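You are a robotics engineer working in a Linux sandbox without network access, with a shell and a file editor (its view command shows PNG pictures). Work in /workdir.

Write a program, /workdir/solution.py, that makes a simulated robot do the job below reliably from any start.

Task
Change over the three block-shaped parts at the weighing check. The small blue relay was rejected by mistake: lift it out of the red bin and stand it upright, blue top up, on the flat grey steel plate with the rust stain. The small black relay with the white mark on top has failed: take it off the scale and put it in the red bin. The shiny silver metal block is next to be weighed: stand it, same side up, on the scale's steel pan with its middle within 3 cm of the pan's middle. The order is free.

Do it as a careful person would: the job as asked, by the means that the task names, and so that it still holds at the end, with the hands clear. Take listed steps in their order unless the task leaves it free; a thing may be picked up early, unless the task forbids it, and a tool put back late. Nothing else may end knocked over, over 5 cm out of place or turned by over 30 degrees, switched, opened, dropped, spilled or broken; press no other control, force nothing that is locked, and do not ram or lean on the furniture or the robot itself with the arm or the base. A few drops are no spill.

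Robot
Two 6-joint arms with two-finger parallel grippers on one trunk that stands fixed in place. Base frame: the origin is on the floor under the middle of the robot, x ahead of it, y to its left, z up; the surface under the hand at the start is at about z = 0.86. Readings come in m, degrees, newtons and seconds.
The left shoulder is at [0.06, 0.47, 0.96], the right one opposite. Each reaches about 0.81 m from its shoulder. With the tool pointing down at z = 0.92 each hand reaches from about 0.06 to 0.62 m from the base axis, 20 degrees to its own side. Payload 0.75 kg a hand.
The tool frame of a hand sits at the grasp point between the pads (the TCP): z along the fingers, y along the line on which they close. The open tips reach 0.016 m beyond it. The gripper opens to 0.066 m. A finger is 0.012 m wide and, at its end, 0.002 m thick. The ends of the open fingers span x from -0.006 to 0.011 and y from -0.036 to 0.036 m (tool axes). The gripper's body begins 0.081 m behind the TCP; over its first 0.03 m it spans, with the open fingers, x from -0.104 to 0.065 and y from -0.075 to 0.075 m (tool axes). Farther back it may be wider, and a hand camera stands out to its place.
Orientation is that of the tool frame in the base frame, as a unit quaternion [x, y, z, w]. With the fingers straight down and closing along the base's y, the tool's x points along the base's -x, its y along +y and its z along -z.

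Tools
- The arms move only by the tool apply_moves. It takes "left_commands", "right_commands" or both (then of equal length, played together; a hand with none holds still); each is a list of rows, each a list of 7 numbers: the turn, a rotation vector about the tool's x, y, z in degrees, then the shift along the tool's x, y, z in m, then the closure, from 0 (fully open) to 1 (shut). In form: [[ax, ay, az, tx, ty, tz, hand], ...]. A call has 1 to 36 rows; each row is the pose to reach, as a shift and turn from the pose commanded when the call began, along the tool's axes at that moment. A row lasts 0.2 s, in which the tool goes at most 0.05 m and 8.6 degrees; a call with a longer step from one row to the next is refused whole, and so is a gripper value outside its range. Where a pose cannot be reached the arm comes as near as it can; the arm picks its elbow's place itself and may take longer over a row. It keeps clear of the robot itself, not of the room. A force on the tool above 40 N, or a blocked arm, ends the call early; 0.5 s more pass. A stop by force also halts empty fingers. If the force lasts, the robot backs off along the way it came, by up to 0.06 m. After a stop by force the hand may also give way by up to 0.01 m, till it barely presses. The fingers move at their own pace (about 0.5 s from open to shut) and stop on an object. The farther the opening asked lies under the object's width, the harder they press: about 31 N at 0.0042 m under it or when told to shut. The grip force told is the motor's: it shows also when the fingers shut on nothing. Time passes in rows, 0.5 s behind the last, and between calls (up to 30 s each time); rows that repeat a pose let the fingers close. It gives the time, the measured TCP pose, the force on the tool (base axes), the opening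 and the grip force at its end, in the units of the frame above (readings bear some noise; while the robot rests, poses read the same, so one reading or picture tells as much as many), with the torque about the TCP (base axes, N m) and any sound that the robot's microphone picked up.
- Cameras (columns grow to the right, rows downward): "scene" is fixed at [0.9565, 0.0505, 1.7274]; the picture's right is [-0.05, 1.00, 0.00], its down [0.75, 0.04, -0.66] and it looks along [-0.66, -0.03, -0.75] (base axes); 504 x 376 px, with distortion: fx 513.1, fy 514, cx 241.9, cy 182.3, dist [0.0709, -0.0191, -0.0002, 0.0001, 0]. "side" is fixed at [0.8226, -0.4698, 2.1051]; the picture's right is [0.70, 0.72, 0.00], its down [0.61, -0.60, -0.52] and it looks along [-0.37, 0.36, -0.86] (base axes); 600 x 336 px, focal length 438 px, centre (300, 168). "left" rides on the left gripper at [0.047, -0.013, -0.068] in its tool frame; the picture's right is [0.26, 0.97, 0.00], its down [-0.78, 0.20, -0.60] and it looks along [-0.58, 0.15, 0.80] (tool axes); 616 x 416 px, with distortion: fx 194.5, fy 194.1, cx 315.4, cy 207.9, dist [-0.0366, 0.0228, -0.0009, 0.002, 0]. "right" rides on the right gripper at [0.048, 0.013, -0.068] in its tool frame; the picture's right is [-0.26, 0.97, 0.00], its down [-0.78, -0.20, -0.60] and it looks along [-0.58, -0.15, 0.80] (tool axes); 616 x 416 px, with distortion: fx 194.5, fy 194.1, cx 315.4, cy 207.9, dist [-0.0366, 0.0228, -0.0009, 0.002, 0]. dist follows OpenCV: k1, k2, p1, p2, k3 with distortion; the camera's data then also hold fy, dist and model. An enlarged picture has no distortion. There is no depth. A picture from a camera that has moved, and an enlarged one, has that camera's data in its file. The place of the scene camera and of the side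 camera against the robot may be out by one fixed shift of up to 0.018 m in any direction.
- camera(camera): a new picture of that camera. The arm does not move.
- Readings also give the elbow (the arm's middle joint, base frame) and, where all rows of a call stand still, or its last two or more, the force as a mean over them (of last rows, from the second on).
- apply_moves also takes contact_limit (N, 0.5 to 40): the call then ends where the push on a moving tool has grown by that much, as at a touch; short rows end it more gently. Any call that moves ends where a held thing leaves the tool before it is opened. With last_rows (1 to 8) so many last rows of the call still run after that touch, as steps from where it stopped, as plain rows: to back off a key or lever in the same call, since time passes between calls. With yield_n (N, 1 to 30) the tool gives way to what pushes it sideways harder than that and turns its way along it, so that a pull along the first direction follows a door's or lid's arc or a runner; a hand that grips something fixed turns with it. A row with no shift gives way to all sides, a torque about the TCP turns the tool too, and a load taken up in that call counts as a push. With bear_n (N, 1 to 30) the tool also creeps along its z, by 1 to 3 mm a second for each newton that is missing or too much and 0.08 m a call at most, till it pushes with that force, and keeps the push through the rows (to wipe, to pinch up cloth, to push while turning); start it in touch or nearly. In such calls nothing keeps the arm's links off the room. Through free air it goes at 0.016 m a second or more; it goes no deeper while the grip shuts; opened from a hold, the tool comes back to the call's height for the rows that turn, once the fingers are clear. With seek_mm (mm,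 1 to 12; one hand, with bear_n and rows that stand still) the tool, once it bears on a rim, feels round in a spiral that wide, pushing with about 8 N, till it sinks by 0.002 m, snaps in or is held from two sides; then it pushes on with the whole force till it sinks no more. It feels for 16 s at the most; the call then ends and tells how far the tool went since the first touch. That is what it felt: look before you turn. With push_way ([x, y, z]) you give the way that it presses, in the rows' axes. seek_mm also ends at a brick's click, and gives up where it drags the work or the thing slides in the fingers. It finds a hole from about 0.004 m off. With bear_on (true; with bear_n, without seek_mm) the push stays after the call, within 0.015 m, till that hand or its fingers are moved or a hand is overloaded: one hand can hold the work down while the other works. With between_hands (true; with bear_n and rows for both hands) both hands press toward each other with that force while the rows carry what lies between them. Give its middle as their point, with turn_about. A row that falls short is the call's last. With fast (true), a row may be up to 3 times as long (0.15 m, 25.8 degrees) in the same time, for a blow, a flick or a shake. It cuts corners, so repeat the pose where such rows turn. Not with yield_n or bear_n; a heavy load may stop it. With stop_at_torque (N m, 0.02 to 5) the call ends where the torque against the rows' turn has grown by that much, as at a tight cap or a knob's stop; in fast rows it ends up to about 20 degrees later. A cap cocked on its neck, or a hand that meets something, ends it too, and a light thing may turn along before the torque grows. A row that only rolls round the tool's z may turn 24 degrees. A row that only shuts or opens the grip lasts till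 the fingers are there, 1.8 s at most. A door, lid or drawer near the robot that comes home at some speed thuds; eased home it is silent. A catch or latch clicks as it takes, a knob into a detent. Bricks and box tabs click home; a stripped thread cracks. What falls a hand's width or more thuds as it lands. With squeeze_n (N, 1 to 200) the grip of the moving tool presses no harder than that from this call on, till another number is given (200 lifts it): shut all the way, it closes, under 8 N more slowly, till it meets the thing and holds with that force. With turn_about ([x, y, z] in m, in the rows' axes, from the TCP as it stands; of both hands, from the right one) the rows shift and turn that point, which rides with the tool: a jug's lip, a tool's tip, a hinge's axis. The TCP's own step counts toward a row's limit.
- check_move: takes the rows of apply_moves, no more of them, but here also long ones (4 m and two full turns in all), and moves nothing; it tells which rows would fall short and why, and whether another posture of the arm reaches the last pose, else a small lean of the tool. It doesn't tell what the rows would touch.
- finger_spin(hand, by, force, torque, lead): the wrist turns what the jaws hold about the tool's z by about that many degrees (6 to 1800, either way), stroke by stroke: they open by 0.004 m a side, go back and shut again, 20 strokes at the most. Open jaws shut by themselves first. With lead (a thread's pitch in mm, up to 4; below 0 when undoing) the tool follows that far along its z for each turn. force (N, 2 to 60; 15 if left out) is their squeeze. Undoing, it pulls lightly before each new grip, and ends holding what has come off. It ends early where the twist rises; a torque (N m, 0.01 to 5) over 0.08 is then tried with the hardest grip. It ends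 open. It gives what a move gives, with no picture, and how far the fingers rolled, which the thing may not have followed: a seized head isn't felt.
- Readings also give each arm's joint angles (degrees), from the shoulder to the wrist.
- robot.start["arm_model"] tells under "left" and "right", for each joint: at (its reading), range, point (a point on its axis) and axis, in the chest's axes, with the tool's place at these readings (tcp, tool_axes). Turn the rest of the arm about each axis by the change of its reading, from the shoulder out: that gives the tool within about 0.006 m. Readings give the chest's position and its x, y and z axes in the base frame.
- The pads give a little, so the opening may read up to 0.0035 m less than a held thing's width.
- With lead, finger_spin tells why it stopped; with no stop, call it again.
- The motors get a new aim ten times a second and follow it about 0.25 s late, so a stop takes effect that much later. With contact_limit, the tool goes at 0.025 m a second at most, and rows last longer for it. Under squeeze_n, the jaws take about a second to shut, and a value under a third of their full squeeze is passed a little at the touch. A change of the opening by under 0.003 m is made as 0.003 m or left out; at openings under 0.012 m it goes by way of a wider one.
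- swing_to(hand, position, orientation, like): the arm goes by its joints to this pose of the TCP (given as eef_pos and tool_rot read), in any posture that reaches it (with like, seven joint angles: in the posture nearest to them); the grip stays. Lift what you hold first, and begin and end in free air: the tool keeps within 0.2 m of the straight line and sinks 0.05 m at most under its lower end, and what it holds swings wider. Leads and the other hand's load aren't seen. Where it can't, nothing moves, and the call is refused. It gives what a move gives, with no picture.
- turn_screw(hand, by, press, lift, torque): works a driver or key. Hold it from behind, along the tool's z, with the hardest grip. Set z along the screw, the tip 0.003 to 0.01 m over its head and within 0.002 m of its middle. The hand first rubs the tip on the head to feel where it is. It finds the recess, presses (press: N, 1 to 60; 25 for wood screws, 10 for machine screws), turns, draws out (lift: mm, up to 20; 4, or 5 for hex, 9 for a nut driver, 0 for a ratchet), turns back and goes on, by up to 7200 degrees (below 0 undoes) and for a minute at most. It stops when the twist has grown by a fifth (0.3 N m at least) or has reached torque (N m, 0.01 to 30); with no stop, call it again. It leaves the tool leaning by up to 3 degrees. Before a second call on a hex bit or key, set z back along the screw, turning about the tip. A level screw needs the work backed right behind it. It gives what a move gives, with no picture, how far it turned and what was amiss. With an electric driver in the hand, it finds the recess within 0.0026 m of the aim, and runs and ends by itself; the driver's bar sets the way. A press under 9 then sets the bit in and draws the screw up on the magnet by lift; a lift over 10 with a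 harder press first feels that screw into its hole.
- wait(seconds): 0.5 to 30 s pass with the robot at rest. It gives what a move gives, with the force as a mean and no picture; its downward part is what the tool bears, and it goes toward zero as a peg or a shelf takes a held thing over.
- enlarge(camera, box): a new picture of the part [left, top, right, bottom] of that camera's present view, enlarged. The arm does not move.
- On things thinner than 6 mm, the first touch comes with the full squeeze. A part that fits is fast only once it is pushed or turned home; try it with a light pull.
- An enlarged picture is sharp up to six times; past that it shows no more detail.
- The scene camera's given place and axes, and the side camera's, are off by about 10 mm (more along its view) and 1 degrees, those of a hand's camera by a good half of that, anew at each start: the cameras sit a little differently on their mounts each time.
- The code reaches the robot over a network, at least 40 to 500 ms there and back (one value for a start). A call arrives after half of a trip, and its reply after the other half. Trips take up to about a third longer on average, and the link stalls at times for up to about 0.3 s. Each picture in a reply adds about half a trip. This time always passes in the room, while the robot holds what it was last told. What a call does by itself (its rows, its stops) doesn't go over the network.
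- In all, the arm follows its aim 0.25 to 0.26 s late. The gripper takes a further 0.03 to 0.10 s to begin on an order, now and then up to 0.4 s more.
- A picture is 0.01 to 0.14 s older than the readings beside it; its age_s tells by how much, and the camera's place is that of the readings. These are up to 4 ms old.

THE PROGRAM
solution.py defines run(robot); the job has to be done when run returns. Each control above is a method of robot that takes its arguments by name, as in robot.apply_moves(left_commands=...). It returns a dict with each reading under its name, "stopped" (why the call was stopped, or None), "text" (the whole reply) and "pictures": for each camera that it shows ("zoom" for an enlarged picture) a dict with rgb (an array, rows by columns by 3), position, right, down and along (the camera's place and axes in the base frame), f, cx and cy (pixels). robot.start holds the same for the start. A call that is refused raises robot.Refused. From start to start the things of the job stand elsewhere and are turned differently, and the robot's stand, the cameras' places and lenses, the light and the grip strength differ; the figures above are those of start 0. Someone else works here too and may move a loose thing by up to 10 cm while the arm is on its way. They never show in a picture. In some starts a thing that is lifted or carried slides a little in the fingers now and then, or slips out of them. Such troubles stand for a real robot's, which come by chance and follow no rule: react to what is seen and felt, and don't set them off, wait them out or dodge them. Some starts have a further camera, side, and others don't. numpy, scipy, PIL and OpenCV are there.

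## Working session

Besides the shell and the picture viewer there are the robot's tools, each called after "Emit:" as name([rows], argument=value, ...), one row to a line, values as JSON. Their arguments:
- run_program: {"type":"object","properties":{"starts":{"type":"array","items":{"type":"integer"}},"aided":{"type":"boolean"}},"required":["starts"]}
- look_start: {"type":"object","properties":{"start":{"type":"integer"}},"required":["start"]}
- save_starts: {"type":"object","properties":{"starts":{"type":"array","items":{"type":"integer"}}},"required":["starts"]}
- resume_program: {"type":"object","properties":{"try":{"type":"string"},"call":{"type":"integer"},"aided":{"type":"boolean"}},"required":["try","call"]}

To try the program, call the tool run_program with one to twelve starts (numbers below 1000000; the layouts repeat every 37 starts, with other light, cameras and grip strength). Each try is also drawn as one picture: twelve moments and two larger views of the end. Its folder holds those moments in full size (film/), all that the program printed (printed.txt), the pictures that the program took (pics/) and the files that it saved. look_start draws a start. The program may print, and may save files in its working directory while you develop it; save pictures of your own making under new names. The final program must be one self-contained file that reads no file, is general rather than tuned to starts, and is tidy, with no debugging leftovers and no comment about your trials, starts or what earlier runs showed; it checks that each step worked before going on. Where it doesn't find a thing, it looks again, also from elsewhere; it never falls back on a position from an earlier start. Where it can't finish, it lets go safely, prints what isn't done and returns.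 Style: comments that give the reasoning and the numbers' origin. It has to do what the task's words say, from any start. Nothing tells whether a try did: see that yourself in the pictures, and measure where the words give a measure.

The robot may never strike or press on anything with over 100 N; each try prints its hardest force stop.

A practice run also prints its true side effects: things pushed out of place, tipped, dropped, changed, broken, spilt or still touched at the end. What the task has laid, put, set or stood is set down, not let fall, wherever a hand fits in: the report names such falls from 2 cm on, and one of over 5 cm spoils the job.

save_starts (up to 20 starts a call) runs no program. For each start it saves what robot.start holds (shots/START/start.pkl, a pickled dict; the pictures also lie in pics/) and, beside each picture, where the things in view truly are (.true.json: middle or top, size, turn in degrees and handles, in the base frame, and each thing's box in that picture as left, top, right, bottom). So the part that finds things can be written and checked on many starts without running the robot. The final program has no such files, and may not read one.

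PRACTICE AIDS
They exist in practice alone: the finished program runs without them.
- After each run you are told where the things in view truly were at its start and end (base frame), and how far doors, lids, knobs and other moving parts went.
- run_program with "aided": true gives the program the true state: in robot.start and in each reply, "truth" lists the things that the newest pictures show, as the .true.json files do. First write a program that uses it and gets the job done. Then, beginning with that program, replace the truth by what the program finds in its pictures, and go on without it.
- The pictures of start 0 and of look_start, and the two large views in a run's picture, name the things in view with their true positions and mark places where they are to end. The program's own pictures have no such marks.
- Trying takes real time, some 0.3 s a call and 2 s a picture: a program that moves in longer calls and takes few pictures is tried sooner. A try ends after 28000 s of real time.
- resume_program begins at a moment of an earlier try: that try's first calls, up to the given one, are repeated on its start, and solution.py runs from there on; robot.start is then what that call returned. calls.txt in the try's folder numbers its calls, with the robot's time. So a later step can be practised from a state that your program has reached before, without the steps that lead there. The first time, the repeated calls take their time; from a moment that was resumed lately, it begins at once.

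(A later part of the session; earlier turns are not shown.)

```bash
cd /workdir && ls && cat build.py && wc -l src/*.py && cat src/a_base.py src/b_view.py
```

```text
bl.py
build.py
ce.py
cfg.py
cs.py
cy.py
dev.py
ds
e10.py
e11.py
e12.py
e13.py
e14.py
e15.py
e16.py
e17.py
e18.py
e19.py
e20.py
e21.py
e21b.py
ed.py
ef.py
exp.py
ff.py
fr.py
fr2.py
fr3.py
fr4.py
fric.npy
gt.py
hooks.py
inj.py
inj2.py
inj4.py
inj5.py
inj6.py
inj7.py
inj8.py
inj_old.py
mkds.py
mkexp.py
mlib.py
mont.py
mv.py
mvd.py
noside.py
ov.py
pics
r1.py
raw.py
reg.pkl
reg2.pkl
rp.py
runs
shots
show.py
sl.py
slides.py
slides2.py
slip.py
sm.py
solution.py
src
src_v1
src_v2
src_v3
src_v4
src_v5
start0
t1.py
t10.py
t11.py
t12.py
t13.py
t14.py
t15.py
t16.py
t17.py
t18.py
t19.py
t2.py
t20.py
t21.py
t22.py
t23.py
t24.py
t25.py
t26.py
t27.py
t28.py
t29.py
t3.py
t30.py
t31.py
t32.py
t33.py
t34.py
t35.py
t36.py
t37.py
t38.py
t39.py
t4.py
t40.py
t5.py
t6.py
t7.py
t8.py
t9.py
tb.py
tc.py
tt.py
tz.py
tz2.py
v
import glob,sys,re
s=''.join(open(f).read() for f in sorted(glob.glob('/workdir/src/*.py')))
if len(sys.argv)>1 and sys.argv[1]=='final':
    s=''.join(l for l in s.splitlines(True) if 'self.dbg' not in l)
else:
    s+=open('/workdir/hooks.py').read()
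    for f in sys.argv[1:]: s+=open(f).read()
compile(s,'solution.py','exec');open('/workdir/solution.py','w').write(s);print(len(s.splitlines()),'lines')
  204 src/a_base.py
  203 src/b_view.py
  552 src/c_world.py
  326 src/d_plan.py
  219 src/e_arm.py
  318 src/f_job.py
 1822 total
"""Change over the three parts at the weighing check.

Blue relay: red bin -> steel plate.  Black relay: scale -> red bin.  Silver block: bench -> pan.

The arms' readings are off by degrees, so the hand cameras do the measuring.  Outlines of the
bin, pan, plate and fingertips are fitted to every picture, and one Kalman filter turns the fits
into joint offsets, camera mounts and the places of the things.  A small planner then picks arm,
grip and path from reach and clearance.  Neither arm reaches both bin and pan's middle, so a part
may be set down once between the arms.  Every step is checked in a fresh picture.

Lengths are in metres and angles in radians.  A pose is a 4 x 4 matrix in the base frame.
"""
import itertools

import cv2
import numpy as np
from scipy.ndimage import gaussian_filter1d, maximum_filter1d, minimum_filter1d
from scipy.spatial.transform import Rotation

DEG = np.pi / 180
UP = np.array([0.0, 0.0, 1.0])
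SIDES = ("left", "right")

# The bench height is given by the task; the other sizes are measured on the things themselves.
BENCH = 0.86
RELAY_SIZE = (0.027, 0.027, 0.046)
BLOCK_SIZE = (0.042, 0.054, 0.046)
BLOCK_ROUNDING = 0.004
BLOCK_INSET = (0.0325, 0.0455)       # a crisp flat in its top and its underside; the sides have none
PLATE_SIZE = (0.170, 0.090, 0.010)
PAN_SIZE = (0.280, 0.290, 0.050)     # the height is that of the pan over the bench
PANEL_SIZE = (0.080, 0.300, 0.036)   # the scale's strip with keys and display, on the pan's -x side
BIN_SIZE = (0.231, 0.148, 0.127)     # at the rim; the open front is on the bin's -x side
BIN_TAPER = (0.004, 0.005)           # each wall stands this much farther in at the bottom
BIN_FRONT = 0.083                    # height of the low front wall
BIN_FLANGE = 0.015                   # the side walls reach this far round the front
BIN_WALL = 0.004                     # thickness of the walls and the floor

# The gripper in its tool frame: from the task's figures, and from pictures where these give none.
FULL_OPENING = 0.066
TIP = 0.016                          # the fingertips reach this far beyond the TCP
PAD_X = 0.0025                       # the middle of the pads lies this far along the tool's x
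# A finger's sections from the tip back: z, x from, x to, and y from, y to beyond the opening.
FINGER = ((TIP, -0.0028, 0.0078, 0.0, 0.0003),
          (-0.020, -0.0143, 0.015, 0.003, 0.016),
          (-0.040, -0.022, 0.023, 0.005, 0.027),
          (-0.056, -0.028, 0.032, 0.007, 0.029),
          (-0.081, -0.021, 0.022, 0.008, 0.029))
# The rest of the hand as profiles (x, z), each with its half width in y.
HAND = ((0.076, ((-0.031, -0.107), (-0.021, -0.081), (0, -0.081), (0.021, -0.081), (0.031, -0.107))),
        (0.025, ((0.04, -0.077), (0.065, -0.077), (0.065, -0.097))),                       # camera
        (0.026, ((-0.04, -0.091), (-0.048, -0.118), (-0.068, -0.118), (-0.105, -0.10),
                 (-0.118, -0.13))),                                                        # bracket
        (0.035, ((0.035, -0.107), (0.04, -0.23), (-0.04, -0.23), (-0.035, -0.107))))       # wrist


def frame(shift=(0, 0, 0), turn=(0, 0, 0)):
    """The pose with this shift and this rotation vector."""
    pose = np.eye(4)
    pose[:3, :3] = cv2.Rodrigues(np.array(turn, float))[0]
    pose[:3, 3] = shift
    return pose


def offset(start, end):
    """Shift and rotation vector that lead from one pose to another, in the first one's axes."""
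    step = np.linalg.inv(start) @ end
    return np.r_[step[:3, 3], Rotation.from_matrix(step[:3, :3]).as_rotvec()]


def carry(pose, points):
    """Points given in a frame, in the frame's parent; for a stack of poses, a stack of sets."""
    return points @ np.swapaxes(pose[..., :3, :3], -1, -2) + pose[..., None, :3, 3]


def into(pose, points):
    return (points - pose[:3, 3]) @ pose[:3, :3]


def unit(vectors):
    return vectors / (np.linalg.norm(vectors, axis=-1, keepdims=True) + 1e-12)


def dot(a, b):
    return (a * b).sum(axis=-1)


def wrap(angle, period=2 * np.pi):
    return (angle + period / 2) % period - period / 2


def ring(x0, x1, y0, y1, z):
    return np.array([(x0, y0, z), (x1, y0, z), (x1, y1, z), (x0, y1, z)], float)


def centred_ring(length, width, z):
    return ring(-length / 2, length / 2, -width / 2, width / 2, z)


def ring_edges(corners):
    return [(corners[i], corners[(i + 1) % 4]) for i in range(4)]


def prism(low, high):
    """Faces and edges of the solid between two rings of four corners."""
    walls = [(low[i], low[(i + 1) % 4], high[(i + 1) % 4], high[i]) for i in range(4)]
    return np.array([low, high] + walls), ring_edges(low) + ring_edges(high) + list(zip(low, high))


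def along_edges(edges, spacing, margin=0.0):
    """Points on these edges, leaving out a margin at the corners, and the edges' directions."""
    points, ways = [], []
    for a, b in edges:
        length = np.linalg.norm(b - a)
        count = max(2, round((length - 2 * margin) / spacing) + 1)
        points.append(a + np.linspace(margin, length - margin, count)[:, None] * unit(b - a))
        ways.append(np.tile(unit(b - a), (count, 1)))
    return np.vstack(points), np.vstack(ways)


def first_hit(faces, eye, points):
    """Where the ray from the eye to each point first meets a face: 1 at the point, inf for never."""
    rays = points - eye
    nearest = np.full(len(points), np.inf)
    for face in faces:
        # A ray passes through a convex face if it is on the same side of all four edges.
        sides = rays @ np.cross(face - eye, np.roll(face, -1, axis=0) - eye).T
        normal = np.cross(face[2] - face[0], face[3] - face[1])
        share = (face[0] - eye) @ normal / (rays @ normal + 1e-18)
        through = ((sides > 0).all(1) | (sides < 0).all(1)) & (share > 0)
        nearest[through] = np.minimum(nearest, share)[through]
    return nearest


def finger_rings(opening):
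    """For each finger the rings of its sections, from the tip back."""
    return [[ring(x0, x1, sign * (opening / 2 + y0), sign * (opening / 2 + y1), z)
             for z, x0, x1, y0, y1 in FINGER] for sign in (-1, 1)]


def finger_faces(opening):
    return np.vstack([prism(a, b)[0] for rings in finger_rings(opening)
                      for a, b in zip(rings, rings[1:])])


def bin_shape():
    """Faces and edges of the bin: a floor, three high walls and a low front between flanges."""
    length, width, height = BIN_SIZE
    top = centred_ring(length, width, height)
    low = centred_ring(length - 2 * BIN_TAPER[0], width - 2 * BIN_TAPER[1], 0)
    lip = low + (top - low) * BIN_FRONT / height
    faces = [low, (low[3], low[0], lip[0], lip[3])]
    faces += [(low[i], low[i + 1], top[i + 1], top[i]) for i in range(3)]
    edges = ring_edges(top)[:3] + ring_edges(low) + [(lip[3], lip[0])] + list(zip(low, top))
    for corner, inward in ((0, BIN_FLANGE), (3, -BIN_FLANGE)):
        foot, head = lip[corner] + (0, inward, 0), top[corner] + (0, inward, 0)
        faces.append((lip[corner], foot, head, top[corner]))
        edges.append((foot, head))
    return np.array(faces), edges


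class Linkage:
    """An arm's geometry: two links from the shoulder to a wrist whose three axes meet."""

    def __init__(self, model, chest):
        points = np.array(model["point"]) + chest
        self.shoulder = points[1]
        self.upper = np.linalg.norm(points[3] - points[1])
        self.fore = np.linalg.norm(points[5] - points[3])
        self.hand = np.linalg.norm(np.array(model["tcp"]) + chest - points[5])

    def wrist(self, tool):
        return tool[..., :3, 3] - self.hand * tool[..., :3, 2]

    def stretch(self, tool):
        """Distance from the shoulder to the wrist."""
        return np.linalg.norm(self.wrist(tool) - self.shoulder, axis=-1)

    def joints(self, tool):
        """Axis and a point on it for each of the six joints, with the elbow up."""
        wrist, fingers = self.wrist(tool), tool[..., :3, 2]
        span = np.minimum(self.stretch(tool), self.upper + self.fore - 1e-4)[..., None]
        out = unit(wrist - self.shoulder)
        across = unit(np.cross(UP, out))
        reach = (span ** 2 + self.upper ** 2 - self.fore ** 2) / (2 * span)
        rise = np.sqrt(np.maximum(self.upper ** 2 - reach ** 2, 0))
        elbow = self.shoulder + reach * out + rise * np.cross(out, across)
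        forearm = unit(wrist - elbow)
        axes = (UP, across, across, forearm, unit(np.cross(forearm, fingers)), fingers)
        return axes, (self.shoulder, self.shoulder, elbow, wrist, wrist, wrist)

    def angles(self, tool):
        """The six joint angles; the last is the roll from where the hand camera faces the shoulder."""
        (_, across, _, forearm, hinge, fingers), (_, _, elbow, _, _, _) = self.joints(tool)
        out, upper = np.cross(across, UP), elbow - self.shoulder
        turns = (((1, 0, 0), out, UP), (out, upper, across), (upper, forearm, across),
                 (across, hinge, forearm), (forearm, fingers, hinge), (hinge, tool[..., :3, 1], fingers))
        return np.stack([np.arctan2(dot(np.cross(a, b), axis), dot(a, b)) for a, b, axis in turns], -1)

    def shifted(self, tool, offsets):
        """Where the tool gets to if each joint turns on by its offset."""
        for axis, point, angle in reversed(list(zip(*self.joints(tool), offsets))):
            tool = frame(point, axis * angle) @ frame(-point) @ tool
        return tool


# ---------------------------------------------------------------------------------- pictures

def sample(image, pixels):
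    pixels = pixels.astype(np.float32)
    return cv2.remap(image, pixels[..., 0], pixels[..., 1], cv2.INTER_LINEAR,
                     borderMode=cv2.BORDER_REPLICATE)


def soft(value, low, high):
    """0 below low, 1 above high."""
    return np.clip((value - low) / (high - low), 0, 1)


class View:
    """One picture with its lens, its camera's pose as told, and maps of the colours that matter."""

    def __init__(self, camera, picture):
        self.camera = camera
        self.told = np.eye(4)
        axes = np.column_stack([picture[key] for key in ("right", "down", "along")])
        self.told[:3, :3] = Rotation.from_matrix(axes).as_matrix()
        self.told[:3, 3] = picture["position"]
        self.focal = np.array([picture["f"], picture.get("fy", picture["f"])])
        self.centre = np.array([picture["cx"], picture["cy"]]) - 0.5   # counted from pixel middles
        self.distortion = np.array(picture.get("dist", np.zeros(5)), float)
        self.rgb = cv2.GaussianBlur(picture["rgb"].astype(np.float32) / 255, (0, 0), 0.6)
        self.extent = np.array(self.rgb.shape[1::-1])
        self.masked = np.zeros(self.rgb.shape[:2], np.float32)
        # Colours are judged by ratios, which hold under any light; the 0.05 quiets dark grain.
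        r, g, b = cv2.split(self.rgb)
        red = soft((r - np.maximum(g, b)) / (r + 0.05), 0.15, 0.45)
        blue = soft((b - np.maximum(r, g)) / (b + 0.05), 0.15, 0.3)
        dark = soft(self.rgb.max(axis=2), 0.50, 0.34) * (1 - red)
        rust = soft((r - g) / (r + 0.05), 0.06, 0.16) * (1 - red)
        grain = cv2.morphologyEx(cv2.GaussianBlur(g, (0, 0), 0.8), cv2.MORPH_GRADIENT, np.ones((3, 3)))
        metal = (1 - red) * (1 - blue) * (1 - rust) * soft(r, 0.2, 0.3) * soft(grain, 0.16, 0.06)
        slate = soft(g, 0.65, 0.5) * soft((b - r) / (b + 0.05), -0.1, -0.02)
        brass = soft((r - b) / (r + 0.05), 0, 0.15) * soft(r, 0.12, 0.25)
        # From afar a relay's pins, and the colour between its white print, are only a pixel wide.
        black, blue, brass = (cv2.dilate(colour, np.ones((3, 3)))
                              for colour in (dark * (1 - blue), blue, brass))
        self.colours = {"red": red, "blue": blue, "black": black, "rust": rust,
                        "metal": metal, "slate": slate, "brass": brass}
        # Images for edges.  All but the first must rise toward a thing's inside; relays and
        # fingers are all low in red against whatever is behind them.
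        self.channels = {"any": self.rgb, "red": 0.5 * red, "shade": -r, "light": g}

    def pixels(self, points):
        """Pixels of points in the camera's frame, and which of them fall in the picture."""
        depth = np.maximum(points[..., 2], 1e-3)
        x, y = np.clip(points[..., 0] / depth, -3, 3), np.clip(points[..., 1] / depth, -3, 3)
        k1, k2, p1, p2, k3 = self.distortion
        r2 = x * x + y * y
        gain = 1 + r2 * (k1 + r2 * (k2 + r2 * k3))
        bent = np.stack([x * gain + 2 * p1 * x * y + p2 * (r2 + 2 * x * x),
                         y * gain + 2 * p2 * x * y + p1 * (r2 + 2 * y * y)], axis=-1)
        pixels = bent * self.focal + self.centre
        # The lens formula folds back far outside the picture, so the angle is limited as well.
        widest = 1.2 * np.linalg.norm(np.maximum(self.centre, self.extent - self.centre) / self.focal)
        inside = (pixels > 2).all(-1) & (pixels < self.extent - 3).all(-1)
        return pixels, inside & (points[..., 2] > 0.02) & (r2 < widest ** 2)

    def mask_out(self, faces):
        """Marks as unusable the pixels that show these faces, given in the camera's frame."""
        columns, rows = self.extent // 4
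        grid = np.stack(np.meshgrid(np.arange(columns), np.arange(rows)), -1).reshape(-1, 1, 2)
        lens = np.array([[self.focal[0], 0, self.centre[0]], [0, self.focal[1], self.centre[1]],
                         [0, 0, 1]])
        rays = cv2.undistortPoints(grid * 4.0 + 1.5, lens, self.distortion).reshape(-1, 2)
        hit = np.isfinite(first_hit(faces, np.zeros(3), np.c_[rays, np.ones(len(rays))]))
        mask = cv2.dilate(hit.reshape(rows, columns).astype(np.float32), np.ones((3, 3)))
        self.masked += cv2.resize(mask, tuple(self.extent), interpolation=cv2.INTER_NEAREST)

    def mask_round(self, points, radius):
        """Marks as unusable the pixels that show balls about these points in the camera's frame."""
        sizes = radius * self.focal[0] / np.maximum(points[:, 2], 0.1)
        for pixel, size in zip(self.pixels(points)[0], sizes):
            cv2.circle(self.masked, (int(pixel[0]), int(pixel[1])), int(size), 1, -1)


def silhouette(faces, edges, eye, spacing, margin):
    """The points of a solid's edges that lie on its outline, and the way inward from each."""
    points, ways = along_edges(edges, spacing, margin)
    side = unit(np.cross(ways, points - eye))
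    covered = [np.isfinite(first_hit(faces, eye, points + step * side)) for step in (3e-4, -3e-4)]
    on_outline = covered[0] != covered[1]
    return points[on_outline], (side * np.where(covered[0], 1, -1)[:, None])[on_outline]


def rim(corners, eye, spacing, margin):
    """Points round a flat face, and for each a way across its edge."""
    points, ways = along_edges(ring_edges(corners), spacing, margin)
    return points, unit(np.cross(ways, points - eye))


def edge_strength(contrast):
    """Contrast over two pixels as a value from 0 to 1; a faint but real edge (0.06) gives 0.5."""
    return contrast ** 2 / (contrast ** 2 + 0.06 ** 2)


class Outline:
    """A model's edge points as a picture should show them if the model stands at a given pose."""

    def __init__(self, view, model, pose, cover):
        runs = model.outline(into(pose, np.zeros(3)))
        points, inward = (np.vstack([run[k] for run in runs]) for k in (1, 2))
        kinds = np.concatenate([[run[0]] * len(run[1]) for run in runs])
        placed = carry(pose, points)
        pixels, usable = view.pixels(placed)
        usable &= first_hit(cover, np.zeros(3), placed) > 0.97
        usable &= sample(view.masked, pixels[None])[0] == 0
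        self.view, self.kinds = view, kinds[usable]
        self.share, self.count = usable.mean(), usable.sum()
        points, inward, placed = points[usable], inward[usable], placed[usable]
        self.pixels = pixels[usable]
        # How the pixel moves as the point moves along each of the model's axes.
        flow = np.stack([view.pixels(placed + 1e-5 * axis)[0] - self.pixels
                         for axis in pose[:3, :3].T], axis=-1) / 1e-5
        ways = np.cross(inward, points - into(pose, np.zeros(3)))
        self.tangent = unit(np.einsum("nij,nj->ni", flow, ways))
        normal = self.tangent[:, ::-1] * (-1, 1)
        self.normal = normal * np.sign(np.einsum("ni,nij,nj->n", normal, flow, inward))[:, None]
        slope = np.einsum("ni,nij->nj", self.normal, flow)
        self.jacobian = np.c_[slope, np.cross(points, slope)]
        self.scale = np.linalg.norm(slope, axis=1)       # pixels per metre

    def contrast(self, reach):
        """Edge contrast at each pixel step across the outline, from -reach to reach."""
        steps = np.arange(-reach - 1, reach + 2)[None, :, None]
        line = self.pixels[:, None] + steps * self.normal[:, None]
        contrast = np.zeros((self.count, 2 * reach + 1))
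        for kind in set(self.kinds):
            image = self.view.channels[kind]
            profile = sum(sample(image, line + k * self.tangent[:, None]) for k in (-1.5, 0, 1.5))
            rise = (profile[:, 2:] - profile[:, :-2]) / 3
            rise = np.linalg.norm(rise, axis=2) / 1.5 if kind == "any" else np.maximum(rise, 0)
            contrast[self.kinds == kind] = rise[self.kinds == kind]
        return contrast * (sample(self.view.masked, line[:, 1:-1]) == 0)


def best_shift(outline, reach, mean, spread, rng):
    """The pose change that lays most of the outline on edges, by ever narrower random trials."""
    contrast = outline.contrast(reach)
    strength = contrast / (contrast + 0.1)
    stiffness = np.linalg.inv(spread)
    centre, cloud = mean, spread
    for blur in np.geomspace(max(reach / 10, 1), 0.8, 8):
        smooth = gaussian_filter1d(strength, blur, axis=1) * np.sqrt(blur)
        smooth = np.pad(smooth - smooth.mean(axis=1, keepdims=True), ((0, 0), (1, 1)))
        trials = rng.multivariate_normal(centre, cloud, 2000, check_valid="ignore")
        steps = np.clip(np.rint(trials @ outline.jacobian.T) + reach + 1, 0, 2 * reach + 2)
        score = smooth[np.arange(outline.count), steps.astype(int)].sum(axis=1)
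        score -= 0.5 * (((trials - mean) @ stiffness) * (trials - mean)).sum(axis=1)
        best = trials[np.argsort(-score)[:40]]
        centre, cloud = best.mean(axis=0), 1.3 * np.cov(best.T)
    return centre


class Fit:
    """A model fitted to a picture, starting from a pose in the camera's frame and its covariance.

    match is the share of the visible outline that lies on an edge, share the visible part of
    the outline, and information the inverse covariance that the picture alone gives the pose.
    """

    def __init__(self, view, model, start, spread, cover):
        self.pose, self.match, self.share, self.information = start, 0.0, 0.0, np.zeros((6, 6))
        rng = np.random.default_rng(0)
        for narrowing in (1.0, 0.05, None, None, None):
            outline = Outline(view, model, self.pose, cover)
            self.share = outline.share
            if outline.count < 8:
                self.match = 0.0
                return
            back = offset(self.pose, start)
            if narrowing is None:
                step = self._refine(outline, back, spread)
            else:
                play = np.sqrt((outline.jacobian @ (narrowing * spread) * outline.jacobian).sum(1))
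                reach = int(np.clip(3 * np.percentile(play, 80), 4, 45))
                step = best_shift(outline, reach, np.zeros(6), narrowing * spread, rng)
            self.pose = self.pose @ frame(step[:3], step[3:])

    def _refine(self, outline, back, spread):
        """One robust least-squares step onto the nearest edges."""
        contrast = outline.contrast(3)
        steps = np.arange(-3, 4)
        peaked = (contrast * np.exp(-steps ** 2 / 18)) ** 4 + 1e-20
        gaps = peaked @ steps / peaked.sum(axis=1)
        strength = edge_strength(contrast.max(axis=1))
        # Half a pixel of noise and 0.7 mm of error in the model, which some four neighbours share.
        variance = 0.5 ** 2 + (0.0007 * outline.scale) ** 2
        jacobian, stiffness, step = outline.jacobian, np.linalg.inv(spread), np.zeros(6)
        for _ in range(4):
            agreement = 1 / (1 + (jacobian @ step - gaps) ** 2 / (2 * variance))
            weight = strength * agreement / (4 * variance)
            self.information = jacobian.T @ (jacobian * weight[:, None])
            step = np.linalg.solve(self.information + stiffness,
                                   jacobian.T @ (weight * gaps) + stiffness @ back)
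        self.match = float(np.mean(strength * agreement))
        return step
```

```bash
cd /workdir && cat src/c_world.py
```

```text
# ------------------------------------------------------------------------------------ things

BIN_FLOOR, PLATE_TOP, PAN_TOP = BENCH + BIN_WALL, BENCH + PLATE_SIZE[2], BENCH + PAN_SIZE[2]
WHOLE_BENCH = ((0.43, 0.0), 0.58)         # middle and radius of a search
STRAY = 0.11                              # someone may move a thing by 0.1 m
LEVELS = (BENCH, BIN_FLOOR, PLATE_TOP, BENCH + PANEL_SIZE[2], PAN_TOP)


def patch(x0, x1, y0, y1, z):
    """Sample points spread over a level rectangle."""
    return np.array([(x, y, z) for x in np.linspace(x0, x1, 4) for y in np.linspace(y0, y1, 4)])


def solid(x0, x1, y0, y1, z0, z1):
    """A box for clearance tests: middle and half sizes."""
    low, high = np.array([x0, y0, z0]), np.array([x1, y1, z1])
    return (low + high) / 2, (high - low) / 2


class Fingertips:
    """The last 36 mm of both fingers; their outline tells where the hand camera is mounted."""

    def __init__(self, opening):
        self.solids = [prism(rings[0], rings[1]) for rings in finger_rings(opening)]

    def outline(self, eye):
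        return [("shade", *silhouette(faces, edges[:4] + edges[8:], eye, 0.002, 0.001))
                for faces, edges in self.solids]


class Shape:
    """A thing in one attitude, with its origin in the middle of its underside.

    patches lists colours and where they must show; period is the range of turns to tell apart;
    cell is the step of a search for it; enough is the score that counts as seen.  The bin's and
    the scale's fronts are on the worker's side, so half a turn covers them.
    """
    channel = "any"
    upright = True

    def __init__(self, size, period, cell, enough, patches):
        self.size, self.period, self.cell, self.enough = np.array(size), period, cell, enough
        self.patches = patches
        length, width, height = size
        self.top = centred_ring(length, width, height)
        self.faces, self.edges = prism(centred_ring(length, width, 0), self.top)
        self.solids = [solid(-length / 2, length / 2, -width / 2, width / 2, 0, height)]
        self.decks = self.solids                                   # what a part can stand on

    def outline(self, eye):
        """Runs of edge points seen from the eye: the image they show in, points, ways inward."""
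        return [(self.channel, *rim(self.top, eye, self.size[0] / 15, 0.012))]


class Bin(Shape):
    channel = "red"

    def __init__(self):
        x, y, z = BIN_SIZE[0] / 2, BIN_SIZE[1] / 2, BIN_SIZE[2]
        super().__init__(BIN_SIZE, np.pi, 0.005, 0.45,
                         [("red", patch(-0.3 * x, 0.9 * x, -0.85 * y, 0.85 * y, z))])
        self.faces, self.edges = bin_shape()
        wall = BIN_WALL
        self.solids = [solid(-x, x, -y, -y + wall, 0, z), solid(-x, x, y - wall, y, 0, z),
                       solid(x - 3 * wall, x, -y, y, 0, z),      # with its stacking ledge
                       solid(-x, -x + 2 * wall, -y, y, 0, BIN_FRONT),
                       solid(-x, -x + wall, -y, -y + BIN_FLANGE, 0, z),
                       solid(-x, -x + wall, y - BIN_FLANGE, y, 0, z)]
        self.decks = [solid(-x, x, -y, y, 0, wall)]

    def outline(self, eye):
        return [(self.channel, *silhouette(self.faces, self.edges, eye, 0.01, 0.01))]


class Scale(Shape):
    """The scale, with its origin under the middle of the pan."""

    def __init__(self):
        x, y, z = PAN_SIZE[0] / 2, PAN_SIZE[1] / 2, PAN_SIZE[2]
        depth, width, height = PANEL_SIZE
        super().__init__(PAN_SIZE, np.pi, 0.005, 0.35,
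                         [("metal", patch(-0.8 * x, 0.8 * x, -0.8 * y, 0.8 * y, z)),
                          ("slate", patch(-x - 0.06, -x - 0.025, -0.9 * y, -0.25 * y, height))])
        self.solids.append(solid(-x - depth, x + 0.005, -width / 2, width / 2, 0, height))


class Plate(Shape):
    def __init__(self):
        z = PLATE_SIZE[2]
        super().__init__(PLATE_SIZE, np.pi, 0.003, 0.35,
                         [("rust", patch(-0.012, 0.012, -0.01, 0.01, z)),
                          ("metal", np.vstack([patch(0.04, 0.055, -0.032, 0.032, z),
                                               patch(-0.055, -0.04, -0.032, 0.032, z)]))])


class Relay(Shape):
    """A coloured cover on a black skirt a third of the height.

    tips counts the quarter turns from upright: at 1 its top faces +x, at 2 it stands on its head.
    """
    channel = "shade"

    def __init__(self, colour, tips):
        side, _, height = RELAY_SIZE
        if tips == 1:
            period = np.pi if colour == "black" else 2 * np.pi      # black ends look alike
            super().__init__((height, side, side), period, 0.0015, 0.52,
                             [(colour, patch(-0.002, 0.02, -0.011, 0.011, side)),
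                              ("black", patch(-0.02, -0.013, -0.011, 0.011, side))])
        else:
            face, pins = patch(-0.011, 0.011, -0.011, 0.011, height), centred_ring(0.014, 0.014, height)
            super().__init__(RELAY_SIZE, np.pi / 2, 0.0015, 0.52,
                             [(colour, face)] if tips == 0 else [("black", face), ("brass", pins)])
        self.colour, self.tips, self.upright = colour, tips, tips == 0
        self.righting = np.array([0, -np.pi / 2, 0])

    def righted(self):
        return Relay(self.colour, self.tips - 1)

    def outline(self, eye):
        return [(self.channel, *silhouette(self.faces, self.edges, eye, 0.003, 0.003))]


class Block(Shape):
    """A shiny box with rounded edges.  Its sides mirror the bench and hardly show.

    It may stand on any face.  Top and underside look alike; the top is the one that faces more
    nearly the given way.
    """
    channel = "light"

    def __init__(self, size, way=UP):
        x, y, z = size[0] / 2 - BLOCK_ROUNDING, size[1] / 2 - BLOCK_ROUNDING, size[2]
        super().__init__(size, np.pi, 0.0015, 0.42,
                         [("metal", patch(-0.6 * x, 0.6 * x, -0.6 * y, 0.6 * y, z))])
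        narrow, _, high = (np.eye(3)[size.index(side)] for side in BLOCK_SIZE)
        self.heads = high if high @ way >= 0 else -high        # the way its top faces
        self.upright = self.heads[2] == 1
        self.righting = np.pi / 2 * (narrow if high[2] else np.cross(self.heads, UP))
        self.crown = ring(-x, x, -y, y, z - BLOCK_ROUNDING)
        self.core = prism(ring(-x, x, -y, y, BLOCK_ROUNDING / 2), self.crown)
        self.flat = centred_ring(*(sorted(BLOCK_INSET, reverse=x > y) if high[2] else (2 * x, 2 * y)), z)

    def righted(self):
        turn = frame(turn=self.righting)[:3, :3].round()
        return Block(tuple(np.abs(turn) @ self.size), turn @ self.heads)

    def outline(self, eye):
        border, inward = silhouette(*self.core, eye, 0.003, 0.001)
        runs = [("any", border - BLOCK_ROUNDING * inward, inward)]
        if np.linalg.norm(eye) < 0.22:
            return runs + [("any", *rim(self.flat, eye, 0.002, 0.003))]
        # From afar the flat's border is too fine to see.  The top then mirrors the ceiling, and is
        # bright as far round each edge as the mirrored ray rises by 40 degrees.
        points, ways = along_edges(ring_edges(self.crown), 0.003, 0.001)
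        toward = unit(eye - points - ways * dot(eye - points, ways)[:, None])
        normals = unit(toward + unit(np.cross(ways, UP) + 0.9 * UP))
        return runs + [("light", points + BLOCK_ROUNDING * normals, np.cross(toward, ways))]


class Thing:
    """Something on the bench.  Its x, y and turn are in the filter; base is its underside's z."""

    def __init__(self, name, *shapes):
        self.name, self.shapes, self.shape = name, shapes, shapes[0]
        self.base, self.known = BENCH, False
        self.maybe = []                     # the shapes it may have, while its attitude is in doubt


def top_face_candidates(view, camera, shape, base, middle, radius, cover, allowed):
    """The likeliest places (x, y, turn) for a shape within a square about the middle.

    The picture is laid flat on the plane of the shape's top.  There the top is a rectangle of
    known size, and each place and turn is scored by the edges and colours that it would cover.
    """
    cell = shape.cell
    inner = int(radius / cell) + 1
    border = int(0.85 * max(shape.size[:2]) / cell) + 2
    steps = np.arange(-inner - border, inner + border + 1) * cell
    grid = np.stack(np.meshgrid(middle[0] + steps, middle[1] + steps, [base + shape.size[2]]), -1)[:, :, 0]
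    pixels, usable = view.pixels(into(camera, grid))
    usable &= sample(view.masked, pixels) == 0
    coarse = grid[::4, ::4]
    clear = first_hit(cover, np.zeros(3), into(camera, coarse.reshape(-1, 3))) > 0.97
    clear = clear.reshape(coarse.shape[:2]).repeat(4, 0).repeat(4, 1)
    usable &= clear[:len(steps), :len(steps)]
    core = np.s_[border:-border, border:-border]
    wanted = usable[core] & allowed(grid[core])
    if not wanted.any():
        return []
    # Only the rectangle that holds wanted places is worked through.
    left, up, columns, rows = cv2.boundingRect(wanted.astype(np.uint8))
    crop = np.s_[up:up + rows + 2 * border, left:left + columns + 2 * border]
    grid, pixels, usable = grid[crop], pixels[crop], usable[crop]
    wanted = wanted[up:up + rows, left:left + columns]
    flat = sample(view.channels[shape.channel], pixels).reshape(*usable.shape, -1)
    dy, dx = np.gradient(flat, axis=(0, 1))
    xx, xy, yy = (4 * (a * b).mean(axis=2) for a, b in ((dx, dx), (dx, dy), (dy, dy)))
    # What cannot be seen counts a little, so that a partly hidden thing is still found.
    colours = [np.where(usable, sample(view.colours[name], pixels), 0.4) for name, _ in shape.patches]

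    def mean_at(image, points, turn):
        cells = np.rint(carry(frame(turn=turn * UP), points) / cell).astype(int) + border
        return sum(image[j:j + rows, i:i + columns] for i, j, _ in cells) / len(cells)

    best, best_turn = np.zeros((rows, columns)), np.zeros((rows, columns))
    turn_step = 3 * cell / max(shape.size[:2])       # moves a corner by about two cells
    for turn in np.linspace(-0.5, 0.5, int(shape.period / turn_step), endpoint=False) * shape.period:
        c, s = np.cos(turn), np.sin(turn)
        first = np.sqrt(np.abs(c * c * xx + 2 * c * s * xy + s * s * yy))
        second = np.sqrt(np.abs(xx + yy - first ** 2))
        facing = [edge_strength(np.maximum(a - 0.7 * b, 0)) for a, b in ((second, first), (first, second))]
        facing = [np.where(usable, cv2.dilate(e.astype(np.float32), np.ones((3, 3))), 0.3) for e in facing]
        sides = [mean_at(facing[k % 2], np.linspace(0.88 * a + 0.12 * b, 0.12 * a + 0.88 * b, 7), turn)
                 for k, (a, b) in enumerate(ring_edges(shape.top))]
        score = np.mean([np.sqrt(side + 0.05) for side in sides], axis=0) ** 2
        for image, (_, points) in zip(colours, shape.patches):
            score = score * mean_at(image, points, turn)
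        best_turn[score > best] = turn
        best = np.maximum(best, score)
    best *= wanted
    found = []
    for _ in range(3):
        j, i = np.unravel_index(best.argmax(), best.shape)
        if best[j, i] > max(0.08, 0.5 * found[0][0] if found else 0):
            found.append((best[j, i], *grid[j + border, i + border, :2], best_turn[j, i]))
        cv2.circle(best, (int(i), int(j)), int(0.4 * min(shape.size[:2]) / cell), 0, -1)
    return [np.array(place) for _, *place in found]


class Sighting:
    """A shape fitted to a view at a place (x, y, turn) on a base, and how well it agrees."""

    def __init__(self, view, camera, shape, base, fit, cover, by_colour):
        self.view, self.shape, self.base, self.fit = view, shape, base, fit
        self.place = place_of(camera @ fit.pose)
        self.colour = 1.0
        for name, points in shape.patches if by_colour else []:
            points = carry(fit.pose, points)
            pixels, usable = view.pixels(points)
            usable &= sample(view.masked, pixels[None])[0] == 0
            usable &= first_hit(cover, np.zeros(3), points) > 0.97
            usable &= -unit(points) @ fit.pose[:3, 2] > 0.4       # a grazing look shows only reflections
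            if usable.mean() > 0.25:
                self.colour = min(self.colour, sample(view.colours[name], pixels[None])[0][usable].mean())
        # Print, glare and shadows may spoil up to 40 % of a patch; half an outline is plenty.
        self.likeness = fit.match * soft(self.colour, 0.15, 0.6)
        self.score = self.likeness * soft(fit.share, 0.1, 0.5) ** 0.5
        self.good = self.score > shape.enough
        # A view speaks for or against the thing by how much of it shows: in full from 60 pixels,
        # and from 30 degrees over the level.
        pixels = shape.size.max() * view.focal[0] / np.linalg.norm(fit.pose[:3, 3])
        steepness = -unit(fit.pose[:3, 3]) @ fit.pose[:3, 2]
        self.weight = soft(fit.share, 0.15, 0.6) * min(pixels / 60, 1) * soft(steepness, 0.15, 0.5)
        self.evidence = self.weight * (self.likeness - shape.enough)


class World:
    """A Kalman filter over the robot's errors and the things' places."""

    # How far a loose thing may be from where a search or an earlier look put it: x, y, turn.
    LOOSE = np.array([0.006, 0.006, 8 * DEG])

    def __init__(self, start):
        self.bin, self.scale = Thing("red bin", Bin()), Thing("scale", Scale())
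        self.plate = Thing("steel plate", Plate())
        self.blue = Thing("blue relay", *(Relay("blue", tips) for tips in range(3)))
        self.black = Thing("black relay", *(Relay("black", tips) for tips in range(2)))
        # A block on its side passes for an upright one in a search.
        narrow, long, high = BLOCK_SIZE
        self.block = Thing("silver block", Block(BLOCK_SIZE), Block((narrow, high, long)))
        self.fixtures = (self.bin, self.scale, self.plate)
        self.parts = (self.blue, self.black, self.block)
        self.things = self.fixtures + self.parts
        self.blue.base, self.black.base = BIN_FLOOR, PAN_TOP       # where the task says they are
        self.links, self.mounts = {}, {}
        self.snags = {side: [] for side in SIDES}                  # poses in which an arm was stopped
        # Starting doubts, after the task's figures: tool off by 2 to 6 degrees, mostly in the
        # wrist; hand cameras by 6 mm and 0.6 degrees; fixed ones by 10 + 18 mm and 1 degree.
        doubts = {thing: self.LOOSE for thing in self.things}
        for side in SIDES:
            self.links[side] = Linkage(start["arm_model"][side], np.array(start["chest position"]))
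            self.mounts[side] = np.linalg.inv(tool_reading(start, side)) @ View(side, start["pictures"][side]).told
            doubts[side, "joints"] = np.array([1, 1, 1.2, 2.5, 2.5, 2.5]) * DEG
            doubts[side] = [0.006] * 3 + [0.5 * DEG] * 3
        self.fixed_cameras = [name for name in start["pictures"] if name not in SIDES]
        for name in self.fixed_cameras:
            doubts[name] = [0.015, 0.015, 0.022] + [1.2 * DEG] * 3
        ends = np.cumsum([len(doubt) for doubt in doubts.values()])
        self.slots = {key: np.arange(end - len(doubts[key]), end) for key, end in zip(doubts, ends)}
        self.state = np.zeros(ends[-1])
        self.covariance = np.diag(np.concatenate(list(doubts.values())) ** 2)

    # Poses that follow from the state.

    def true_tool(self, side, reading, state=None):
        state = self.state if state is None else state
        return self.links[side].shifted(reading, state[self.slots[side, "joints"]])

    def reading_for(self, side, tool):
        """What the arm reads when its tool truly has this pose."""
        reading = tool
        for _ in range(3):
            reading = reading @ np.linalg.inv(self.true_tool(side, reading)) @ tool
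        return reading

    def camera_pose(self, view, state=None):
        state = self.state if state is None else state
        pose, error = view.told, state[self.slots[view.camera]]
        if view.camera in SIDES:
            mount = self.mounts[view.camera]
            pose = self.true_tool(view.camera, pose @ np.linalg.inv(mount), state) @ mount
        return pose @ frame(error[:3], error[3:])

    def place(self, thing):
        return self.state[self.slots[thing]]

    def pose(self, thing):
        return standing(self.place(thing), thing.base)

    def within(self, thing, points, margin):
        """Which points lie over the thing, at least the margin inside its border."""
        return (np.abs(into(self.pose(thing), points)[..., :2]) < thing.shape.size[:2] / 2 - margin).all(-1)

    def ground(self, points):
        """The height of the surface under each point."""
        height = np.full(points.shape[:-1], BENCH)
        for thing in self.fixtures:
            for middle, half in thing.shape.decks * thing.known:
                over = (np.abs(into(self.pose(thing), points) - middle)[..., :2] < half[:2]).all(-1)
                height = np.where(over, np.maximum(height, BENCH + middle[2] + half[2]), height)
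        return height

    def clearance(self, points, without=None, grace=0.0):
        """How near each set of points (sets by points by 3) comes to the bench and the things.

        Points with a grace are meant to come close to what the part stands on, and count as that
        much higher over bench, plate and scale.
        """
        raised = points + np.multiply.outer(grace, UP)
        nearest = raised[..., 2].min(axis=-1) - BENCH
        for thing in self.things:
            if thing.known and thing is not without:
                local = into(self.pose(thing), raised if thing in (self.plate, self.scale) else points)
                x, y, z = np.moveaxis(local, -1, 0).astype(np.float32)
                for middle, half in thing.shape.solids:
                    gap = sum(np.maximum(np.abs(along - m) - h, 0) ** 2
                              for along, m, h in zip((x, y, z), middle.tolist(), half.tolist()))
                    nearest = np.minimum(nearest, np.sqrt(gap.min(axis=-1)))
        return nearest

    # The filter.

    def put(self, thing, shape, base, place):
        """Starts a thing afresh at a place, unrelated to all that was known of it."""
        slot = self.slots[thing]
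        thing.shape, thing.base, thing.known = shape, base, True
        self.state[slot] = place
        self.covariance[slot, :] = self.covariance[:, slot] = 0
        self.covariance[slot, slot] = (self.LOOSE * 10) ** 2

    def arm_moved(self, side, distance):
        """The offsets change with posture and load: about 0.3 degrees over 0.2 m."""
        slot = self.slots[side, "joints"]
        self.covariance[slot, slot] += (np.array([0.15, 0.2, 0.2, 0.3, 0.3, 0.3]) * DEG) ** 2 * distance / 0.2

    def _slope(self, relative, state, keys):
        """A pose that depends on the state, and its derivative."""
        pose, slope = relative(state), np.zeros((6, len(state)))
        for index in np.concatenate([self.slots[key] for key in keys]):
            slope[:, index] = offset(pose, relative(state + 1e-6 * (np.arange(len(state)) == index))) / 1e-6
        return pose, slope

    def _camera_keys(self, view):
        return [view.camera] + [(view.camera, "joints")] * (view.camera in SIDES)

    def _update(self, relative, keys, fit):
        """Takes in a fitted pose, relinearising since the first errors are several degrees."""
        state = self.state
        for _ in range(3):
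            pose, slope = self._slope(relative, state, keys)
            shared = self.covariance @ slope.T
            gain = shared @ np.linalg.solve(np.eye(6) + fit.information @ slope @ shared, fit.information)
            state = self.state + gain @ (slope @ (state - self.state) - offset(fit.pose, pose))
        self.state = state
        self.covariance = self.covariance - gain @ shared.T
        self.covariance = (self.covariance + self.covariance.T) / 2

    # Looking.

    def fixed_view(self, name, picture, bodies):
        """A fixed camera's view with these sets of points masked out, each to its own radius."""
        view = View(name, picture)
        for points, radius in bodies:
            view.mask_round(into(self.camera_pose(view), points), radius)
        return view

    def tool_in_camera(self, side, state=None):
        error = (self.state if state is None else state)[self.slots[side]]
        return np.linalg.inv(self.mounts[side] @ frame(error[:3], error[3:]))

    def find_mount(self, side, picture, opening):
        """Fits the fingertips; tells whether they were seen well enough to count."""
        def relative(state):
            return self.tool_in_camera(side, state)

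        pose, slope = self._slope(relative, self.state, [side])
        fit = Fit(View(side, picture), Fingertips(opening), pose, slope @ self.covariance @ slope.T, [])
        if fit.match > 0.6:
            self._update(relative, [side], fit)
        return fit.match > 0.6

    def _cover(self, camera, thing):
        """Faces of the bin and the scale that may hide the thing, in the camera's frame."""
        return [into(camera, carry(self.pose(other), face)) for other in (self.bin, self.scale)
                if other.known and other is not thing for face in other.shape.faces]

    def _sight(self, view, thing, shape, base, place, doubt, by_colour=True):
        """Fits a shape near a place.  Without a doubt, the place is the filter's and as sure."""
        def relative(state):
            return np.linalg.inv(self.camera_pose(view, state)) @ standing(state[slot], base)

        slot, state = self.slots[thing], self.state.copy()
        state[slot] = place
        keys = self._camera_keys(view) + [thing] * (doubt is None)
        pose, slope = self._slope(relative, state, keys)
        spread = slope @ self.covariance @ slope.T + np.diag([0.001] * 3 + [0.2 * DEG] * 3) ** 2
        if doubt is not None:
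            # The search has absorbed the camera's error along the bench; tilt and height remain.
            level = np.array([0, 0, 1, 1, 1, 0])
            spread = spread * np.outer(level, level) + np.diag(np.insert(doubt, 2, [0, 0, 0])) ** 2
        camera = self.camera_pose(view)
        cover = self._cover(camera, thing)
        return Sighting(view, camera, shape, base, Fit(view, shape, pose, spread, cover), cover, by_colour)

    def check(self, view, thing):
        """The thing as it shows at its known place."""
        doubt = None if thing in (self.bin, self.scale) else self.LOOSE
        sightings = [self._sight(view, thing, shape, thing.base, self.place(thing), doubt, thing in self.parts)
                     for shape in thing.maybe or [thing.shape]]
        return max(sightings, key=lambda sighting: sighting.score)

    def _vacant(self, thing, points):
        """Which points are clear of the parts other than this thing."""
        others = [part for part in self.parts if part.known and part is not thing]
        return ~np.any([self.within(other, points, 0) for other in others], axis=0)

    def search(self, view, thing, middle, radius, fallen):
        """Sightings within the radius; a fallen part may lie on any side and on anything."""
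        def allowed(points):
            if thing in self.fixtures:
                return on_bench(points)
            return on_bench(points) & (np.abs(self.ground(points) - base) < 1e-4) & self._vacant(thing, points)

        camera, turn, sightings = self.camera_pose(view), self.place(thing)[2], []
        cover = self._cover(camera, thing)
        for shape, base in itertools.product(thing.shapes, LEVELS) if fallen else [(thing.shape, thing.base)]:
            doubt = np.array([4 * shape.cell, 4 * shape.cell, 8 * DEG])
            for place in top_face_candidates(view, camera, shape, base, middle, radius, cover, allowed):
                # Of the turns that look the same, the one nearest to the last known is taken.
                place[2] = turn + wrap(place[2] - turn, shape.period)
                sightings.append(self._sight(view, thing, shape, base, place, doubt))
        # A fit may also slide over onto another part.
        return [each for each in sightings
                if each.good and (thing in self.fixtures or self._vacant(thing, each.place * (1, 1, 0)))]

    def locate(self, thing, views, middle, radius, fallen=False, needed=0.0):
        """Finds the thing anew, at the place that the views together speak for most."""
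        found = [sighting for view in views for sighting in self.search(view, thing, middle, radius, fallen)]
        found = sorted(found, key=lambda sighting: -sighting.evidence)[:8]
        trials = [[first] + [self._sight(view, thing, first.shape, first.base, first.place, self.LOOSE)
                             for view in views if view is not first.view] for first in found]
        best = max(trials, key=lambda trial: sum(s.evidence for s in trial), default=[])
        self.dbg=[(round(sum(s.evidence for s in t),2),t[0].place[:2].round(2)) for t in trials]
        if sum(s.evidence for s in best) <= needed:
            return False
        for sighting in best:
            if sighting.good:
                self.accept(thing, sighting, afresh=sighting is best[0])
        return True

    def doubt_block(self, shape, pose, sense):
        """Lists the ways in which the block may lie, found again after it had this shape and pose.

        Its three sides are too alike to tell apart by eye, so the fingers will have to gauge them.
        That leaves open which end is the top.  But a block that falls rolls rather than skids, a
        quarter turn in about its own length (sense 1), and one that swings in the fingers has its
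        top toward them (sense -1).  One that somebody has moved is as it was (sense 0).
        """
        block, now = self.block, self.pose(self.block)
        rolling = sense * np.cross(UP, (now - pose)[:3, 3]) * (np.pi / 2) / BLOCK_SIZE[1]
        way = now[:3, :3].T @ (frame(turn=rolling) @ pose)[:3, :3] @ shape.heads
        block.maybe = [Block(size, way) for size in itertools.permutations(BLOCK_SIZE)]
        block.shape = next(each for each in block.maybe if (each.size == block.shape.size).all())

    def refresh(self, thing, view, wary=False):
        """Looks for a known thing at its place and, if wary, round it; returns the best sighting."""
        sighting, before = self.check(view, thing), self.place(thing).copy()
        if wary and sighting.score < 0.65:
            needed = max(sighting.score, thing.shape.enough) + 0.1
            rivals = [rival for rival in self.search(view, thing, before, STRAY, False) if rival.score > needed]
            sighting = max(rivals + [sighting], key=lambda each: each.score)
        if sighting.good:
            change = sighting.place - before
            moved = np.hypot(*change[:2]) > 0.008 or abs(wrap(change[2], thing.shape.period)) > 8 * DEG
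            self.accept(thing, sighting, afresh=moved and thing in self.parts or sighting.shape is not thing.shape)
        return sighting

    def reconsider(self, fixture, views):
        """Follows a large thing that has been moved.

        One view is easily fooled by other straight edges, so the views together must speak against
        the old place, and for the new one by as much as a single perfect view does.
        """
        if sum(self.check(view, fixture).evidence for view in views) < 0:
            self.locate(fixture, views, self.place(fixture), STRAY, needed=0.45)

    def has_toppled(self, part, sighting):
        """Whether the part, lying some other way, explains the picture clearly better."""
        rivals = self.search(sighting.view, part, self.place(part), 0.03, fallen=True)
        return any(abs(rival.shape.size[2] - part.shape.size[2]) > 0.005 and rival.score > sighting.score + 0.08
                   for rival in rivals)

    def accept(self, thing, sighting, afresh):
        def relative(state):
            return np.linalg.inv(self.camera_pose(view, state)) @ standing(state[self.slots[thing]], thing.base)

        view = sighting.view
        if afresh:
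            self.put(thing, sighting.shape, sighting.base, sighting.place)
        self._update(relative, self._camera_keys(view) + [thing], sighting.fit)


def standing(place, base):
    return frame((place[0], place[1], base), place[2] * UP)


def place_of(pose):
    return np.array([pose[0, 3], pose[1, 3], np.arctan2(pose[1, 0], pose[0, 0])])


def on_bench(points):
    """The part of the bench that the arms serve: in front of the robot and between its shoulders."""
    return (points[..., 0] > 0.18) & (points[..., 0] < 0.68) & (np.abs(points[..., 1]) < 0.58)


def tool_reading(reply, side):
    tool = frame(reply[side + "_eef_pos"])
    tool[:3, :3] = Rotation.from_quat(reply[side + "_tool_rot"]).as_matrix()
    return tool
```

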